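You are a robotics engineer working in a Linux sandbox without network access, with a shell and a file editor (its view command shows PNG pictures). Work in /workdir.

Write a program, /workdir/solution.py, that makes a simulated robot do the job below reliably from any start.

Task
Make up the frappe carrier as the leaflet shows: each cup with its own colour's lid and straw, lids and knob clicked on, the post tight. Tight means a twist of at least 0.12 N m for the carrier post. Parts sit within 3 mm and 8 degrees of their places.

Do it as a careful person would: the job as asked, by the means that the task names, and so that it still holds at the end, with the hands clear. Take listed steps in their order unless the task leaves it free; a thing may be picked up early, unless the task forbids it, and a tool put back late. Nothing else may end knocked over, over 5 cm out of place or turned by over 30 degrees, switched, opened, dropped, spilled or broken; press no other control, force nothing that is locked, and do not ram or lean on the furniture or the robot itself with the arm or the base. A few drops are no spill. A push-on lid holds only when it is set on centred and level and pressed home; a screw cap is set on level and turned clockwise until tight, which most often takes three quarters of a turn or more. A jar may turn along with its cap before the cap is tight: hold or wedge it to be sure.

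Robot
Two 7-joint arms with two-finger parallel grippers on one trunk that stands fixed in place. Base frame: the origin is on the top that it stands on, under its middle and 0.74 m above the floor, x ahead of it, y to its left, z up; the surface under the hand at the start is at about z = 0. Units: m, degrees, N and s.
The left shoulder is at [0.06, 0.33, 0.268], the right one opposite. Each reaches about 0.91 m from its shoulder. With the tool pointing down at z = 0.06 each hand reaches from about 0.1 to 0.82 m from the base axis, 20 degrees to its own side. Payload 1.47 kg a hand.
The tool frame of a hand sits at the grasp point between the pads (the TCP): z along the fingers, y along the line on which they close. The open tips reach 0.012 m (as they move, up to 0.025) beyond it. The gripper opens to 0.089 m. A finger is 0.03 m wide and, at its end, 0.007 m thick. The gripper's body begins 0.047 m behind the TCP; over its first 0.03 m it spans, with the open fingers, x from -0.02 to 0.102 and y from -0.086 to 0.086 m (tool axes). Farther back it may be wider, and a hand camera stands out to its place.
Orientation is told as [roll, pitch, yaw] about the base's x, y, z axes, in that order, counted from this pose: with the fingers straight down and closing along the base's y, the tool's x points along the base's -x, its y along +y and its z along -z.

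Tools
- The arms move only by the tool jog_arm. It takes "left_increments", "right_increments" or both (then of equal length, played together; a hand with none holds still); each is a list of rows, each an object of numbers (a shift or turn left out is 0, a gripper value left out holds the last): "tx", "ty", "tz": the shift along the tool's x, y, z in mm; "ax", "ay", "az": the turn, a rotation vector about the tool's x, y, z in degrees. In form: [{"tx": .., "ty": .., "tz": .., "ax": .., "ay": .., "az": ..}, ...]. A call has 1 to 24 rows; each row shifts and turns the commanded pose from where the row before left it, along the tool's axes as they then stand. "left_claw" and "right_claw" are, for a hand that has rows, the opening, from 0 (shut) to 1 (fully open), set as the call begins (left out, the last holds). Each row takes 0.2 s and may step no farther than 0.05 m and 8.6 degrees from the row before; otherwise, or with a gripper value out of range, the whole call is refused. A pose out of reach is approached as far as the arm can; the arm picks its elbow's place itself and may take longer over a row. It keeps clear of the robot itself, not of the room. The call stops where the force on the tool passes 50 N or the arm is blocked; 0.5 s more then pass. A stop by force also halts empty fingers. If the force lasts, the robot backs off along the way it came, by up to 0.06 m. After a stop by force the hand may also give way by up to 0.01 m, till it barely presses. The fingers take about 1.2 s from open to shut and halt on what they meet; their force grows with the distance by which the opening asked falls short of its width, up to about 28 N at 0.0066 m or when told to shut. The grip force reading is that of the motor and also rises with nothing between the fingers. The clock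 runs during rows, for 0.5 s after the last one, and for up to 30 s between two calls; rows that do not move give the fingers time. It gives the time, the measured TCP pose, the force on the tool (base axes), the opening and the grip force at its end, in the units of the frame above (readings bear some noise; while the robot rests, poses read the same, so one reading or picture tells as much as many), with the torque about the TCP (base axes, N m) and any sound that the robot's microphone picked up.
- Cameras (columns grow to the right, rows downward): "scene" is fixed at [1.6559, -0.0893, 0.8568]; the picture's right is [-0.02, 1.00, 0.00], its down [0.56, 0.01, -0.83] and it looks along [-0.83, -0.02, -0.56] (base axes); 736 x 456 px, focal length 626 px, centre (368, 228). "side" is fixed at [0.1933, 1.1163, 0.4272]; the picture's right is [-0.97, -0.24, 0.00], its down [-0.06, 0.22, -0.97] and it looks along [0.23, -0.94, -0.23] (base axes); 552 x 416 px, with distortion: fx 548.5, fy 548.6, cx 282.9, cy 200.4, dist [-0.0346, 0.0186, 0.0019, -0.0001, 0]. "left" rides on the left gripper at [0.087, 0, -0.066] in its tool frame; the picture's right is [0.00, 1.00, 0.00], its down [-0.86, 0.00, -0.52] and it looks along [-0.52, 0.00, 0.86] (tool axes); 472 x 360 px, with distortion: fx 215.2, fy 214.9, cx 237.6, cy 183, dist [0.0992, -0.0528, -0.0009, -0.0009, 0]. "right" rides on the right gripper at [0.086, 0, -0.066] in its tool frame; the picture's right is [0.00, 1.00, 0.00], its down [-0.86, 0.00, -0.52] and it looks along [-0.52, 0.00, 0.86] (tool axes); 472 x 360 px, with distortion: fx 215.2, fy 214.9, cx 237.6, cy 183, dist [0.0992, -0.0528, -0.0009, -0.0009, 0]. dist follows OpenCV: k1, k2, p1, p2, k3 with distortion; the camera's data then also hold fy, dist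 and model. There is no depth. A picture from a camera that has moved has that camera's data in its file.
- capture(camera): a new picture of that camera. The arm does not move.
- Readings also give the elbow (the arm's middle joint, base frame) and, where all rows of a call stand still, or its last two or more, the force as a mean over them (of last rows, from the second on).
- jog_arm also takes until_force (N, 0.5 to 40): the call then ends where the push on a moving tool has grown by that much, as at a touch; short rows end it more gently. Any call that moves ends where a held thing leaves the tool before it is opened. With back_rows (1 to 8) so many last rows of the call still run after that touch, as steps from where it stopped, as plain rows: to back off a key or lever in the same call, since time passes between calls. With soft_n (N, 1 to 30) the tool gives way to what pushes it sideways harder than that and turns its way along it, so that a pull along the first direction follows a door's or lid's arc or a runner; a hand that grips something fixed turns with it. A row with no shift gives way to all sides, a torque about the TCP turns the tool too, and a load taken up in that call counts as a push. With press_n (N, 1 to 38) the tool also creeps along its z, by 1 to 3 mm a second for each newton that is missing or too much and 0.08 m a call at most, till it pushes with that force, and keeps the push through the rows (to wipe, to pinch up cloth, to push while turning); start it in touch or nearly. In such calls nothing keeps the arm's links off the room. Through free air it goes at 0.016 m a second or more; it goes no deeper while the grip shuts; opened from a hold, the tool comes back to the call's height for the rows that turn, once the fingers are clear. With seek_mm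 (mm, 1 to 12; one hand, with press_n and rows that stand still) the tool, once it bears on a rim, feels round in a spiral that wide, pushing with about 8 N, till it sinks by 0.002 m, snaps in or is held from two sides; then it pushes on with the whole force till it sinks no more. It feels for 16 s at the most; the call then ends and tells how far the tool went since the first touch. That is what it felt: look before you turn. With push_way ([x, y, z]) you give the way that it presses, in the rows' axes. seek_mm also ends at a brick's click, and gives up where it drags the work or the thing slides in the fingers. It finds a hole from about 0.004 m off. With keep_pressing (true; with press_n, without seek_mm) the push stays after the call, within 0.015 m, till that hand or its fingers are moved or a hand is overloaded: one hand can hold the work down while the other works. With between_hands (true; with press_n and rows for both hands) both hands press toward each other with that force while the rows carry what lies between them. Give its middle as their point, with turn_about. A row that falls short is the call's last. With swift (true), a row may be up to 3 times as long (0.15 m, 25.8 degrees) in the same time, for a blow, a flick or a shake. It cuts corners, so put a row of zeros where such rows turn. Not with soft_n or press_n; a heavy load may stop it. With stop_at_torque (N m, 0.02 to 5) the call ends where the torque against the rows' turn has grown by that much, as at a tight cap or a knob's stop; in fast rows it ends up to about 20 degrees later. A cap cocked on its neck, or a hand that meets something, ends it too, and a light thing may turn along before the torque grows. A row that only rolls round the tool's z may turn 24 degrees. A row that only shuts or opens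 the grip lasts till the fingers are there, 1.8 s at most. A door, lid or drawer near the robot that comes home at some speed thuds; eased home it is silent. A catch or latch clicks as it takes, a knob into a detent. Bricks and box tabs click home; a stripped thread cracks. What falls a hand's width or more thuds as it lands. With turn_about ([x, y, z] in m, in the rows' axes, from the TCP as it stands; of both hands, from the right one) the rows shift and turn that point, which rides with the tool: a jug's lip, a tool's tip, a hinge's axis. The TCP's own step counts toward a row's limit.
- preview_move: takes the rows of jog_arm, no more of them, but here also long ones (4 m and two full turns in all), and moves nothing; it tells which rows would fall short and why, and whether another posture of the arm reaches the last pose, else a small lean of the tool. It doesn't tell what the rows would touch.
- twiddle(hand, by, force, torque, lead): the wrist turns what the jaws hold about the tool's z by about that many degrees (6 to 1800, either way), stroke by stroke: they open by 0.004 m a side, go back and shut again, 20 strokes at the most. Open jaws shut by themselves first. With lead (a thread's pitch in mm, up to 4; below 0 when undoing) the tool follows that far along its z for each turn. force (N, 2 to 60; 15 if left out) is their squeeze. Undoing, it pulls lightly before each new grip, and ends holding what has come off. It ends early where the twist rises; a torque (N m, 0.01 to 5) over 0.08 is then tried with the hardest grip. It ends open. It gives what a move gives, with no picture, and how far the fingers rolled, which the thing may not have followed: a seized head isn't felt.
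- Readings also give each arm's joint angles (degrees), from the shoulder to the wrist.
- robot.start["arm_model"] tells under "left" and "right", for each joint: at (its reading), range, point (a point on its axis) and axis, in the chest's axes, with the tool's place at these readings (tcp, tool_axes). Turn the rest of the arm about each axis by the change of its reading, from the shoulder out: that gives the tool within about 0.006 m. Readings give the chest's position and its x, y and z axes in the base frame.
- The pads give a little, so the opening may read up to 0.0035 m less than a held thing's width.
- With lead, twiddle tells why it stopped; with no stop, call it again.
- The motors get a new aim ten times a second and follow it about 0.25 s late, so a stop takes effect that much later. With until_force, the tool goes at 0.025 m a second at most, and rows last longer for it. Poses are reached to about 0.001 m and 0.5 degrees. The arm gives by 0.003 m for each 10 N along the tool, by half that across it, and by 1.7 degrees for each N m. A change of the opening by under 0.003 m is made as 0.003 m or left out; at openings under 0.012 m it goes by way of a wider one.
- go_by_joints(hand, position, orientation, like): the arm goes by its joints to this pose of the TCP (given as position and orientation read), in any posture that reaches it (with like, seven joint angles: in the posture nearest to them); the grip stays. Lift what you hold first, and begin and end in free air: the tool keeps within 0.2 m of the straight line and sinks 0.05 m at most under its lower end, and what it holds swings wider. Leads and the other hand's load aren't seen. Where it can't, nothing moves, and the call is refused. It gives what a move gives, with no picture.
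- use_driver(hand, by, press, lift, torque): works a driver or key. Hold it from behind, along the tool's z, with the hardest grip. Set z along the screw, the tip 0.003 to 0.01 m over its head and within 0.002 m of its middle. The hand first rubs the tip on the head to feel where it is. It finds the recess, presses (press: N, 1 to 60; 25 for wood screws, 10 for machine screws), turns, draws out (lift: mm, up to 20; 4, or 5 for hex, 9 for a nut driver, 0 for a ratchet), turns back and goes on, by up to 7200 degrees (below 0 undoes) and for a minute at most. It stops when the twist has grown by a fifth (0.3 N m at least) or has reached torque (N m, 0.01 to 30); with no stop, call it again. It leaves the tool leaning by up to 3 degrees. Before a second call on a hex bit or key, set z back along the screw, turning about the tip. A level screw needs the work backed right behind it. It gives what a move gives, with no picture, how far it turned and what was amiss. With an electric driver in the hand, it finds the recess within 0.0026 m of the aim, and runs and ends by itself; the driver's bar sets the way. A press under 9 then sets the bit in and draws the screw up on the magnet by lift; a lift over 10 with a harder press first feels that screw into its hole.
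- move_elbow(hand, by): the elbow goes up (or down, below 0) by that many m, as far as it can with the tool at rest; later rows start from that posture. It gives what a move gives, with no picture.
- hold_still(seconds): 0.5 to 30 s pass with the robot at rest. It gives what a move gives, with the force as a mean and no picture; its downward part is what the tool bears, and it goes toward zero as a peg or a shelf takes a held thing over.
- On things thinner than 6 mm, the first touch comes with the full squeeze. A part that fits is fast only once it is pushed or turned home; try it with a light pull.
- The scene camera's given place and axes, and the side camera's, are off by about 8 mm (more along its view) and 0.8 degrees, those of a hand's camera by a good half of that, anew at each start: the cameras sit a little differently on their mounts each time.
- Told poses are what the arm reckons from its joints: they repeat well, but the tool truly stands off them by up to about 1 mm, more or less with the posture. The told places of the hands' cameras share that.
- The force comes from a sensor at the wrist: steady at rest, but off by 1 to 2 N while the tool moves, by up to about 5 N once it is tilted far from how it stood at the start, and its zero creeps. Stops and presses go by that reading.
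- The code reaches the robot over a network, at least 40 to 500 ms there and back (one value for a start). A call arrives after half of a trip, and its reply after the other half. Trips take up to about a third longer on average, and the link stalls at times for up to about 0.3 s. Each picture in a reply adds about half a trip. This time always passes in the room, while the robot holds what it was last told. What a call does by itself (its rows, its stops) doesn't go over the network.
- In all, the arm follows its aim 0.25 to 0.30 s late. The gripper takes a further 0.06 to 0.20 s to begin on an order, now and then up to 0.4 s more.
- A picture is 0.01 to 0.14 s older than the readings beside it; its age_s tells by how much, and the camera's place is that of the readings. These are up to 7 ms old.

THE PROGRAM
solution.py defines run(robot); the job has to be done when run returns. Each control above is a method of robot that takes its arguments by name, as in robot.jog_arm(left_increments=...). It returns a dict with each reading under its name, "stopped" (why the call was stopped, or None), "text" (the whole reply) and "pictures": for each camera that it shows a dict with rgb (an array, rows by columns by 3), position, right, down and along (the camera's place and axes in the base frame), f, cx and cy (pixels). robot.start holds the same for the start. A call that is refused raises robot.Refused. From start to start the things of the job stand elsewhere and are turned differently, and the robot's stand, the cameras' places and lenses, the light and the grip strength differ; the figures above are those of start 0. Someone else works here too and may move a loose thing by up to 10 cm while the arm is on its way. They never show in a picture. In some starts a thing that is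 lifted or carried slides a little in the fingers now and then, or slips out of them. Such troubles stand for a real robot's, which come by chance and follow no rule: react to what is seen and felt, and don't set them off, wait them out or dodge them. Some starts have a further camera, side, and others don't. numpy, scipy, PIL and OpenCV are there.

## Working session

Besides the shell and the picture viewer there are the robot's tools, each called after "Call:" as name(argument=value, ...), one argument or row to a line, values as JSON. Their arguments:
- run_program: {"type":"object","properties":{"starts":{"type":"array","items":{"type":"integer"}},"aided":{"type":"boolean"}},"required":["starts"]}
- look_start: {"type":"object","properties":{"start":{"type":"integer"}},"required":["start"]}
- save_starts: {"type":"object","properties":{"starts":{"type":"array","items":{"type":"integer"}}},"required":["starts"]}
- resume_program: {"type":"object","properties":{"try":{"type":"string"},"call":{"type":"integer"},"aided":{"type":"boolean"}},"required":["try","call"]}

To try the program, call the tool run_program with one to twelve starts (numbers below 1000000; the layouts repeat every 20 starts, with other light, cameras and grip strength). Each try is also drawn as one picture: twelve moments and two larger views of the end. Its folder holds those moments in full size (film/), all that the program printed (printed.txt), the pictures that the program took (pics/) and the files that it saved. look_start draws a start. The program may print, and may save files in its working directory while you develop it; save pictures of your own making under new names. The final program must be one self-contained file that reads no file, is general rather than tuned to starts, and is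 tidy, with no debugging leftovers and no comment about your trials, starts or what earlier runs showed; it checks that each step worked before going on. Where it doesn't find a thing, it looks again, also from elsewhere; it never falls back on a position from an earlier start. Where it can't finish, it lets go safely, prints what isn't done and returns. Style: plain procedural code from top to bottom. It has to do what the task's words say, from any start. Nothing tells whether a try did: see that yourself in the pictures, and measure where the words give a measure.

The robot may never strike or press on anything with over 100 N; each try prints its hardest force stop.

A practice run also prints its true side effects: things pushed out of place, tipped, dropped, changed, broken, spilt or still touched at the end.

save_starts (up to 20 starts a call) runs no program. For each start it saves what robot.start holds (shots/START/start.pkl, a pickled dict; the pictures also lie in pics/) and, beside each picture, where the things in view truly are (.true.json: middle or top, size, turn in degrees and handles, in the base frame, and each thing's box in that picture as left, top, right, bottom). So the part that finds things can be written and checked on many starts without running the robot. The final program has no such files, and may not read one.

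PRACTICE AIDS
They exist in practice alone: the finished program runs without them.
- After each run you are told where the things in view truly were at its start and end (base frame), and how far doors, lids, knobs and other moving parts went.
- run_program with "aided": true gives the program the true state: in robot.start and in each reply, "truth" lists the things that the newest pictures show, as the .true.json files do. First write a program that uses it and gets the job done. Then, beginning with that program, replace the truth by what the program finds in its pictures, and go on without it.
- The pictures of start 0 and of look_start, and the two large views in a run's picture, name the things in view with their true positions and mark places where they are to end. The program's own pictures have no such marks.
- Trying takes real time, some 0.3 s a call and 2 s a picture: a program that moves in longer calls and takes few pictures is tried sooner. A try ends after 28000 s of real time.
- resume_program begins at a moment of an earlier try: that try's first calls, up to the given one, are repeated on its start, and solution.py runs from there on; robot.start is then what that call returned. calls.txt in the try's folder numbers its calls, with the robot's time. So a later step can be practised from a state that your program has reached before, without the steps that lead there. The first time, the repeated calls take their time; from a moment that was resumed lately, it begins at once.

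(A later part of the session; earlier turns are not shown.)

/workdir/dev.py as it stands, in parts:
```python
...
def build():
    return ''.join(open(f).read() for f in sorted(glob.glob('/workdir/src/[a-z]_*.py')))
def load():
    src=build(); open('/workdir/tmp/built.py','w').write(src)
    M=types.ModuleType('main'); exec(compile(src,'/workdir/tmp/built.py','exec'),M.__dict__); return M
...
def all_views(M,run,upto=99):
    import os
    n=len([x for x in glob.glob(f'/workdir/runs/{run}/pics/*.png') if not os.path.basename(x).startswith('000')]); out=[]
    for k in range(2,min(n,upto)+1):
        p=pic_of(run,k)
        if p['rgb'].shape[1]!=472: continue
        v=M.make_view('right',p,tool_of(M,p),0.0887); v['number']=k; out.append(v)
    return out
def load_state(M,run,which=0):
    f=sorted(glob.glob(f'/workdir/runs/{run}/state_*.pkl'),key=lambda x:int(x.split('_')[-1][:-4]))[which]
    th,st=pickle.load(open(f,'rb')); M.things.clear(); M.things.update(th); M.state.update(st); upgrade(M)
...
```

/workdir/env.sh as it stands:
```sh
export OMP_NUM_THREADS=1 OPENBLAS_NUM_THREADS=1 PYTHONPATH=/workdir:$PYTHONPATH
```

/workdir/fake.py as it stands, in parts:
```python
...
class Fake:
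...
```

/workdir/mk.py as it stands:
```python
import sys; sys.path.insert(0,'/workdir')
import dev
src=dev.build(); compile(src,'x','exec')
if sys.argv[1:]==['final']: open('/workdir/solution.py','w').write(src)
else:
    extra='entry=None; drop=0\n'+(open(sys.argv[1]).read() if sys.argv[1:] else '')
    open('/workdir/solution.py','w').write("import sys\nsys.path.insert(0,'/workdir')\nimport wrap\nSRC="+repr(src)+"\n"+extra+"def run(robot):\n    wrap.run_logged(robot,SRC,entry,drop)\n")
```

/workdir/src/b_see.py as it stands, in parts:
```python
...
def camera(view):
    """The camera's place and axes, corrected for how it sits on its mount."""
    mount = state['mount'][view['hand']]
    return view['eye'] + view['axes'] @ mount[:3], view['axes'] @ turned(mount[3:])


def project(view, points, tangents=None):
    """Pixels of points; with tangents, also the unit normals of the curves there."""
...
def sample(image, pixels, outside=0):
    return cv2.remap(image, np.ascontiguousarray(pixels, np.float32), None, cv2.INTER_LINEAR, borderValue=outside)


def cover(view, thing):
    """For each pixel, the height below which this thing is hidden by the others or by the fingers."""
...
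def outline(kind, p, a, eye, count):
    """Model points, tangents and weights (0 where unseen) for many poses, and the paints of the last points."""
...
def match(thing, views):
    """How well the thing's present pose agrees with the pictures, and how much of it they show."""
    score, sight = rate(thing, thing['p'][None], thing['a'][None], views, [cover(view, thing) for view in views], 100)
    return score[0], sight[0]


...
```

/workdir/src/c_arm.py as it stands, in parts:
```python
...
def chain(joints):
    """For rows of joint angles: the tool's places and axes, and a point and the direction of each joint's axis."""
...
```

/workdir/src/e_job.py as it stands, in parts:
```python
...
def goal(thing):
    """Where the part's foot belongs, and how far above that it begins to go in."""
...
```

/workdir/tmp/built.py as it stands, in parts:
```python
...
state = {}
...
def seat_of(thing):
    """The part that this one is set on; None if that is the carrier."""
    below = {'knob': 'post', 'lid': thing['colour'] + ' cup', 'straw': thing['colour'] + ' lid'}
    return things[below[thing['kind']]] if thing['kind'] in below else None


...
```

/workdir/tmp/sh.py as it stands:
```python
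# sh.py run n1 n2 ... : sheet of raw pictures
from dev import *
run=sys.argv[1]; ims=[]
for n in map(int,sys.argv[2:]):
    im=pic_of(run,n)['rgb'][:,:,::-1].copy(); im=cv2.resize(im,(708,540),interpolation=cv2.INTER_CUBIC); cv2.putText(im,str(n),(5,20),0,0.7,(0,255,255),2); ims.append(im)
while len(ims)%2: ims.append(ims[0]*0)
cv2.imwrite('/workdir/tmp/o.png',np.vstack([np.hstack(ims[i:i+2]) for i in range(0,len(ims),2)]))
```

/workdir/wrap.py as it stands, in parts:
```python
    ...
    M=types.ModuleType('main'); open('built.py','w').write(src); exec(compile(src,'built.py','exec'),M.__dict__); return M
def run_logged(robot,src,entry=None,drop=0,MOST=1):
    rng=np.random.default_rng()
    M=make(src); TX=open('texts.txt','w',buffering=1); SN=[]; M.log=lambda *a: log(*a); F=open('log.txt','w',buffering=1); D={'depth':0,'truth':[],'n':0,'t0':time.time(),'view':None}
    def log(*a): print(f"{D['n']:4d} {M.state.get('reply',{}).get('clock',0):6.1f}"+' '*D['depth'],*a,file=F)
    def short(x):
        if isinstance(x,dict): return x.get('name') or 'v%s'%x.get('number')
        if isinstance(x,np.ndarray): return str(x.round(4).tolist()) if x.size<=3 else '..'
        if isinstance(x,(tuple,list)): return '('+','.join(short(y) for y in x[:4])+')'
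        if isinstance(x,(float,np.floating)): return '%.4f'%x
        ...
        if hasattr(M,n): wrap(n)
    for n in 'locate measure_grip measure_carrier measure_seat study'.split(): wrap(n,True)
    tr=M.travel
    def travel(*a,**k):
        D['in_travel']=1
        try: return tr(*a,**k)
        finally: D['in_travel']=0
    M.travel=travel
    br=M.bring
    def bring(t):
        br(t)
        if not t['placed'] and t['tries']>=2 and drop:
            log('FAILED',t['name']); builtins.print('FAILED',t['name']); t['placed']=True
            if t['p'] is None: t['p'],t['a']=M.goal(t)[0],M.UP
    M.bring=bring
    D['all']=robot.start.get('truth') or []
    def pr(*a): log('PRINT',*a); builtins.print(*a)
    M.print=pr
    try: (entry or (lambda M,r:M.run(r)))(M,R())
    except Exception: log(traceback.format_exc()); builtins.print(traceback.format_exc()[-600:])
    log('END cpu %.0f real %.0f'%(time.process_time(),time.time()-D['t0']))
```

```bash
cd /workdir && . ./env.sh && W=210 ./L 013_start11 141 198 | grep -v "look_at\|> move" | grep -v "claw': 1.0" | head -70; cat > tmp/q2.py <<'E'
from fake import *
import resource
M=load()
for run,which,name in (('013_start8',3,'red straw'),('013_start11',3,'blue straw'),('013_start11',4,'blue straw')):
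    load_state(M,run,which); r=Fake(int(run.split('start')[1])); M.state.update(robot=r,reply=r.start,hand='right',views=[],barred=[])
    t=M.things[name]; print(t['p'],t['a'],M.goal(t))
    from importlib import import_module
    sys.argv=['x','1']; sys.path.insert(0,'tmp'); import p2; p2.M=M
    t0=time.time(); print(p2.chain(t),time.time()-t0)
print(resource.getrusage(0).ru_maxrss/1000)
E
python3 tmp/q2.py
```

```text
 141 394.6 > j 1 {'claw': 0} [0.327,-0.1585,0.3062] [0.4,-0.1,-102.1] gap 0.0 F [0.3,0.3,-0.3] 
 141 399.4 PRINT blue straw: the blue straw slipped out of the fingers
 141 399.4 recover
 142 399.4 > j 3 {'claw': 0.25} [0.3263,-0.1588,0.3568] [0.4,0.0,-102.1] gap 0.022 F [0.3,0.0,-0.3] 
 142 400.8 seek blue straw
 150 420.8 = measure_carrier True m 0.84/0.7 v43 c [ 0.4693 -0.1372] 135.00 
 150 420.8 study blue straw
 158 446.9 = study True blue straw p [ 0.3958 -0.2619 0.0127] tilt 93.3 ERR [-0.7 0.3 0.4] tt 87 m 0.86/1.0 v46 cpu 4.2
 158 446.9 = seek None blue straw p [ 0.3958 -0.2619 0.0127] tilt 93.3 ERR [-0.7 0.3 0.4] tt 87 cpu 9.8
 158 446.9 = recover None cpu 9.8
 158 446.9 take blue straw
 158 446.9 = plan ([0.3294,-0.2791,0.0293],..,0.0080,0.0220) blue straw p [ 0.3958 -0.2619 0.0127] tilt 93.3 ERR [-0.7 0.3 0.4] tt 87 cpu 3.6
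 159 446.9 > j 20 {'claw': 0.25} [0.3296,-0.2791,0.089] [-0.1,-16.6,-165.4] gap 0.0216 F [0.4,0.3,-0.1] 
 160 458.4 = locate True blue straw p [ 0.3956 -0.2624 0.0129] tilt 93.4 ERR [-0.9 0. 0.4] tt 87 m 0.83/1.0 v47 
 161 458.4 > j 1 [0.3287,-0.2788,0.0847] [-0.1,-16.6,-165.4] gap 0.0216 F [0.6,0.2,-0.6] 
 162 461.4 > j 9 {'uf': 5} [0.3293,-0.28,0.0409] [0.1,-16.7,-165.8] gap 0.0216 F [0.3,0.2,-0.7] 
 163 464.0 > j 4 {'uf': 5} [0.3292,-0.2801,0.0298] [0.1,-16.7,-165.8] gap 0.0216 F [0.3,0.1,-0.1] 
 164 465.6 > j 1 {'claw': 0.0} [0.3293,-0.2801,0.0299] [0.1,-16.7,-165.8] gap 0.0076 F [0.4,0.2,-0.2] 
 165 467.2 = measure_grip 0.4411 blue straw p [ 0.3962 -0.2627 0.0065] tilt 93.4 held [72.9 -0.5 2.6] 110.1 ERR [-0.4 -0.1 -6. ] tt 87 m 0.44/1.0 v48 
 165 467.2 = take ([0.599,-0.2829,0.1117],[-0.5289,-0.8487,0.0],90) blue straw p [ 0.3962 -0.2627 0.0065] tilt 93.4 held [72.9 -0.5 2.6] 110.1 ERR [-0.4 -0.1 -6. ] tt 87 cpu 6.4
 165 467.2 set_down blue straw ([0.599,-0.2829,0.1117],[-0.5289,-0.8487,0.0],90)
 166 467.2 > j 2 [0.3288,-0.2802,0.0542] [0.1,-16.7,-165.8] gap 0.0076 F [0.2,0.0,-0.6] 
 167 470.3 > j 20 [0.5638,-0.34,0.1886] [0.0,-20.0,-121.8] gap 0.0076 F [0.2,0.3,-0.4] 
 168 475.1 > j 5 {'uf': 5} [0.5635,-0.3398,0.169] [0.0,-20.0,-121.9] gap 0.0 F [0.3,0.1,0.0] thud STOP row 5 : the held thing left the tool
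 168 476.6 PRINT blue straw: the blue straw slipped out of the fingers
 168 476.6 recover
 169 476.6 > j 3 {'claw': 0.25} [0.5636,-0.3398,0.2192] [0.1,-19.9,-121.8] gap 0.022 F [0.5,0.1,-0.2] 
 169 478.0 seek blue straw
 177 501.5 = measure_carrier True m 0.86/0.7 v51 c [ 0.4692 -0.1373] 135.03 
 177 501.5 study blue straw
 184 529.4 = study True blue straw p [ 0.5714 -0.2527 0.0118] tilt 90.1 ERR [-0.8 0.3 -0.3] tt 90 m 0.74/1.0 v54 cpu 5.6
 184 529.4 = seek None blue straw p [ 0.5714 -0.2527 0.0118] tilt 90.1 ERR [-0.8 0.3 -0.3] tt 90 cpu 14.4
 184 529.4 = recover None cpu 14.4
 184 529.4 take blue straw
 184 529.4 = plan None blue straw p [ 0.5714 -0.2527 0.0118] tilt 90.1 ERR [-0.8 0.3 -0.3] tt 90 cpu 3.5
 184 529.4 seek blue straw
 190 551.9 = measure_carrier True m 0.87/0.6 v57 c [ 0.4693 -0.1373] 135.04 
 190 551.9 study blue straw
 196 572.2 = study True blue straw p [ 0.5714 -0.2527 0.0123] tilt 90.3 ERR [-0.8 0.3 -0.1] tt 90 m 0.80/0.6 v60 cpu 5.0
 196 572.2 = seek None blue straw p [ 0.5714 -0.2527 0.0123] tilt 90.3 ERR [-0.8 0.3 -0.1] tt 90 cpu 11.9
 196 572.2 PRINT blue straw: there is no way to take the blue straw
 196 572.2 recover
 198 577.0 > j 6 [0.6016,-0.3249,0.2385] [0.1,0.1,-180.0] gap 0.0887 F [0.1,-0.2,-0.5] 
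 198 579.0 = recover None 
 198 579.0 take blue straw
 198 579.0 = plan None blue straw p [ 0.5714 -0.2527 0.0123] tilt 90.3 ERR [-0.8 0.3 -0.1] tt 90 cpu 3.5
 198 579.0 seek blue straw
[ 0.2408 -0.2343  0.0032] [ 0.8821 -0.471  -0.0006] (array([ 0.4713, -0.2019,  0.018 ]), np.float64(0.11405990817768767))
 t0/-90@75 >90 t0/90@138 6.517032861709595
[ 0.5714 -0.2527  0.0118] [-0.2299 -0.9732 -0.0015] (array([ 0.4044, -0.1358,  0.018 ]), np.float64(0.11446424651135502))
 FAIL 3.4729719161987305
[ 0.5714 -0.2527  0.0123] [-0.2294 -0.9733 -0.0053] (array([ 0.4045, -0.1359,  0.018 ]), np.float64(0.11446465826861398))
 FAIL 3.1685194969177246
121.552
```

```bash
cd /workdir && . ./env.sh && python3 tmp/sh.py 013_start11 49 51 53 54
```

```text
(no output)
```

View /workdir/tmp/o.png

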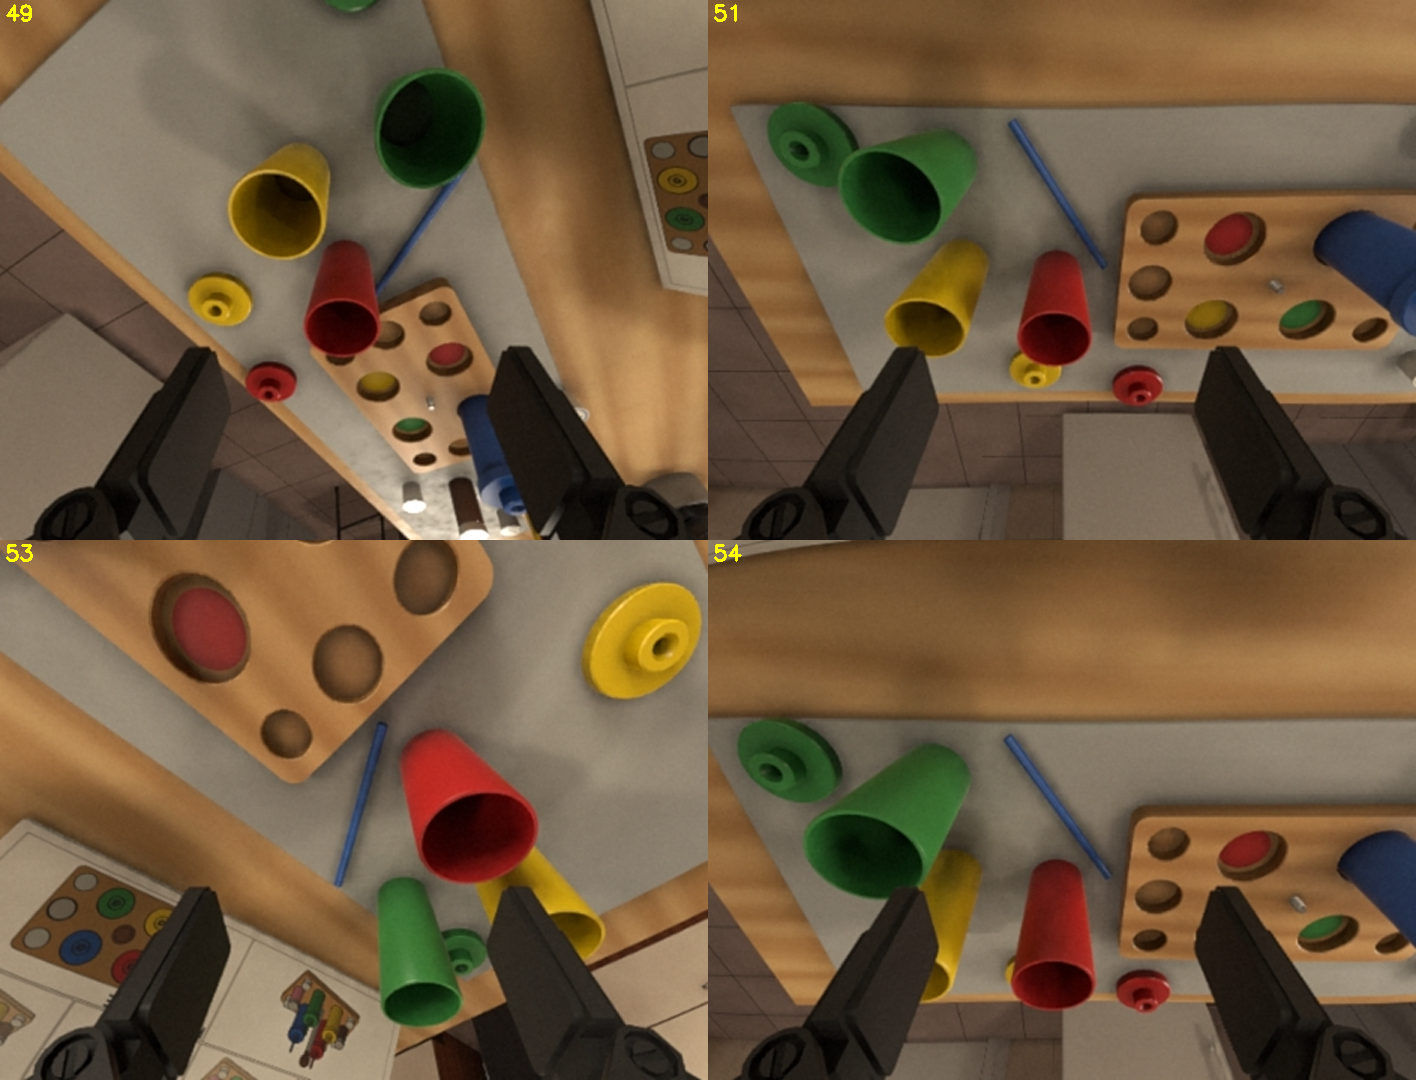

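```bash
cd /workdir && . ./env.sh && free -m | head -2 && cat > tmp/q3.py <<'E'
# survey scores with and without paint
from fake import *
M=load()
runs=sorted(glob.glob('runs/012_*')+glob.glob('runs/013_*')+glob.glob('runs/010_*'))
for run in runs:
    run=run[5:]; load_state(M,run); M.state['hand']='right'
    V=all_views(M,run,11); o=run[4:]
    for name in ('knob','post','sugar tin','coffee tin','green straw','green lid','milk pot 1'):
        t=M.things[name]
        if t['p'] is None: o+=' None'; continue
        a=M.match(t,V)[0]; t['placed']=True; b=M.match(t,V)[0]; t['placed']=False
        o+=f' | {name[:5]} {a:.2f}/{b:.2f}'
    t=M.things['knob']; C=[]
    for v in V:
        X,T,w,paints=M.outline('knob',t['p'][None],t['a'][None],M.camera(v)[0],100); n=len(paints); px=M.project(v,X[:,-n:]); ok=(M.sample(M.cover(v,t),px,9)<X[:,-n:,2])&(w[:,-n:]>0.3)
        c=(M.sample(v['image'],px)+8)/(M.state['white']['right']+8); C+=list(cv2.cvtColor(c.astype(np.float32),cv2.COLOR_RGB2HSV)[ok])
    C=np.array(C); C[:,0]=(C[:,0]+60)%360-60
    print(o,np.percentile(C,[10,90],axis=0).T.round(2).tolist())
E
python3 tmp/q3.py
```

```text
               total        used        free      shared  buff/cache   available
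Mem:            3984         342        3564          13         302        3641
start0 | knob 0.74/0.75 | post 0.71/0.71 | sugar 0.68/0.69 | coffe 0.72/0.72 | green 0.70/0.70 | green 0.74/0.74 | milk  0.75/0.75 [[17.05, 21.69], [0.25, 0.41], [0.26, 0.83]]
start11 | knob 0.63/0.70 | post 0.68/0.68 | sugar 0.70/0.70 | coffe 0.77/0.77 | green 0.69/0.69 | green 0.70/0.70 | milk  0.71/0.71 [[16.79, 25.18], [0.18, 0.4], [0.27, 0.88]]
start14 | knob 0.76/0.77 | post 0.68/0.68 | sugar 0.68/0.68 | coffe 0.73/0.73 | green 0.71/0.71 | green 0.76/0.76 | milk  0.75/0.76 [[17.81, 24.09], [0.28, 0.4], [0.23, 0.83]]
start16 | knob 0.57/0.67 | post 0.68/0.68 | sugar 0.65/0.65 | coffe 0.71/0.72 | green 0.51/0.51 | green 0.60/0.60 | milk  0.67/0.67 [[16.69, 26.81], [0.22, 0.43], [0.3, 0.86]]
start3 | knob 0.65/0.71 | post 0.71/0.72 | sugar 0.68/0.69 | coffe 0.73/0.73 | green 0.69/0.69 | green 0.67/0.67 | milk  0.74/0.74 [[17.84, 24.63], [0.21, 0.43], [0.24, 0.84]]
start9 | knob 0.72/0.74 | post 0.71/0.71 | sugar 0.66/0.66 | coffe 0.76/0.76 | green 0.64/0.64 | green 0.66/0.66 | milk  0.74/0.76 [[16.78, 23.48], [0.25, 0.4], [0.32, 0.74]]
start21 | knob 0.74/0.74 | post 0.67/0.67 | sugar 0.65/0.65 | coffe 0.77/0.77 | green 0.66/0.66 | green 0.71/0.71 | milk  0.73/0.75 [[16.57, 23.75], [0.25, 0.41], [0.33, 0.86]]
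start22 | knob 0.68/0.70 | post 0.72/0.72 | sugar 0.69/0.69 | coffe 0.75/0.75 | green 0.71/0.71 | green 0.75/0.75 | milk  0.74/0.74 [[15.64, 22.85], [0.23, 0.43], [0.28, 0.75]]
start23 | knob 0.70/0.71 | post 0.69/0.69 | sugar 0.64/0.64 | coffe 0.70/0.70 | green 0.71/0.71 | green 0.66/0.66 | milk  0.76/0.76 [[16.32, 22.83], [0.22, 0.42], [0.29, 0.78]]
start24 | knob 0.67/0.72 | post 0.69/0.69 | sugar 0.61/0.66 | coffe 0.76/0.76 | green 0.68/0.68 | green 0.67/0.67 | milk  0.73/0.73 [[15.33, 22.02], [0.21, 0.39], [0.28, 0.83]]
start25 | knob 0.68/0.76 | post 0.71/0.71 | sugar 0.62/0.69 | coffe 0.75/0.75 | green 0.75/0.75 | green 0.72/0.72 | milk  0.75/0.79 [[19.32, 25.95], [0.23, 0.41], [0.25, 0.77]]
start26 | knob 0.68/0.70 | post 0.73/0.73 | sugar 0.66/0.68 | coffe 0.77/0.77 | green 0.74/0.74 | green 0.73/0.73 | milk  0.74/0.74 [[18.13, 23.64], [0.26, 0.4], [0.36, 0.82]]
start27 | knob 0.77/0.79 | post 0.73/0.73 | sugar 0.72/0.72 | coffe 0.76/0.76 | green 0.76/0.76 | green 0.73/0.73 | milk  0.74/0.76 [[16.59, 24.31], [0.22, 0.41], [0.29, 0.86]]
start33 | knob 0.73/0.74 | post 0.69/0.69 | sugar 0.58/0.66 | coffe 0.79/0.80 | green 0.72/0.72 | green 0.74/0.74 | milk  0.75/0.76 [[17.07, 24.72], [0.25, 0.41], [0.33, 0.79]]
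start10 | knob 0.68/0.68 | post 0.65/0.65 | sugar 0.64/0.64 | coffe 0.69/0.69 | green 0.65/0.65 | green 0.73/0.73 | milk  0.72/0.73 [[18.73, 23.24], [0.31, 0.4], [0.23, 0.81]]
start11 | knob 0.63/0.70 | post 0.67/0.67 | sugar 0.69/0.69 | coffe 0.76/0.78 | green 0.74/0.74 | green 0.70/0.70 | milk  0.72/0.72 [[16.27, 25.63], [0.18, 0.42], [0.28, 0.92]]
start8 | knob 0.68/0.71 | post 0.73/0.73 | sugar 0.68/0.68 | coffe 0.75/0.75 | green 0.72/0.72 | green 0.72/0.72 | milk  0.76/0.76 [[17.87, 22.2], [0.22, 0.42], [0.26, 0.92]]
start9 | knob 0.73/0.74 | post 0.71/0.71 | sugar 0.66/0.66 | coffe 0.76/0.76 | green 0.66/0.66 | green 0.67/0.67 | milk  0.75/0.76 [[16.74, 22.53], [0.26, 0.39], [0.34, 0.75]]
```

```bash
cd /workdir && . ./env.sh && python3 - <<'E'
s=open('wrap.py').read()
a=s.index("    br=M.bring\n"); b=s.index("    M.bring=bring\n")
s=s[:a]+'''    br=M.bring; tk=M.take
    class Abort(Exception): pass
    def take(t):
        if drop and (M.state['reply']['clock']-D['t_part']>380 or D['noway']>=2): raise Abort
        try: return tk(t)
        except RuntimeError as e:
            D['noway']+='no way' in str(e) or 'nowhere' in str(e); raise
    M.take=take
    def bring(t):
        D['t_part']=M.state['reply']['clock']; D['noway']=0; below=M.seat_of(t)
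        if drop and D['t_part']>CAP: raise RuntimeError('dev time cap')
        try:
            if not(below and below.get('failed')): br(t)
        except Abort: pass
        if not t['placed'] and drop:
            log('FAILED',t['name']); builtins.print('FAILED',t['name']); t['placed']=t['failed']=True
            if t['p'] is None: t['p'],t['a']=np.array([-0.2,0.7,0]),M.UP
'''+s[b:]
s=s.replace("drop=0,MOST=1)","drop=0,MOST=1,CAP=2300)")
s=s.replace("log('END cpu %.0f real %.0f'%(time.process_time(),time.time()-D['t0']))","import resource; log('END cpu %.0f real %.0f rss %.0f'%(time.process_time(),time.time()-D['t0'],resource.getrusage(0).ru_maxrss/1000))")
s=s.replace("    def pr(*a): log('PRINT',*a); builtins.print(*a)","    def pr(*a):\n        log('PRINT',*a)\n        if not drop or 'slipped' not in a[0]: builtins.print(*a)")
open('wrap.py','w').write(s)
E
echo "drop=0.5" > tmp/e4.py; python3 mk.py tmp/e4.py; python3 -m pyflakes tmp/built.py 2>/dev/null | head; python3 - <<'E'
import sys; sys.path.insert(0,'/workdir')
import dev,ast,builtins
src=dev.build(); M=dev.load()
# crude undefined-name check
tree=ast.parse(src); glob=set(M.__dict__)|set(dir(builtins))
for f in [n for n in tree.body if isinstance(n,ast.FunctionDef)]:
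    loc={n.id for n in ast.walk(f) if isinstance(n,ast.Name) and isinstance(n.ctx,ast.Store)}|{a.arg for n in ast.walk(f) if isinstance(n,ast.arguments) for a in n.args+([n.kwarg] if n.kwarg else [])}|{n.name for n in ast.walk(f) if isinstance(n,(ast.FunctionDef,ast.ExceptHandler))}
    for n in ast.walk(f):
        if isinstance(n,ast.Name) and n.id not in loc|glob: print(f.name,n.id)
E
```

```text
(no output)
```

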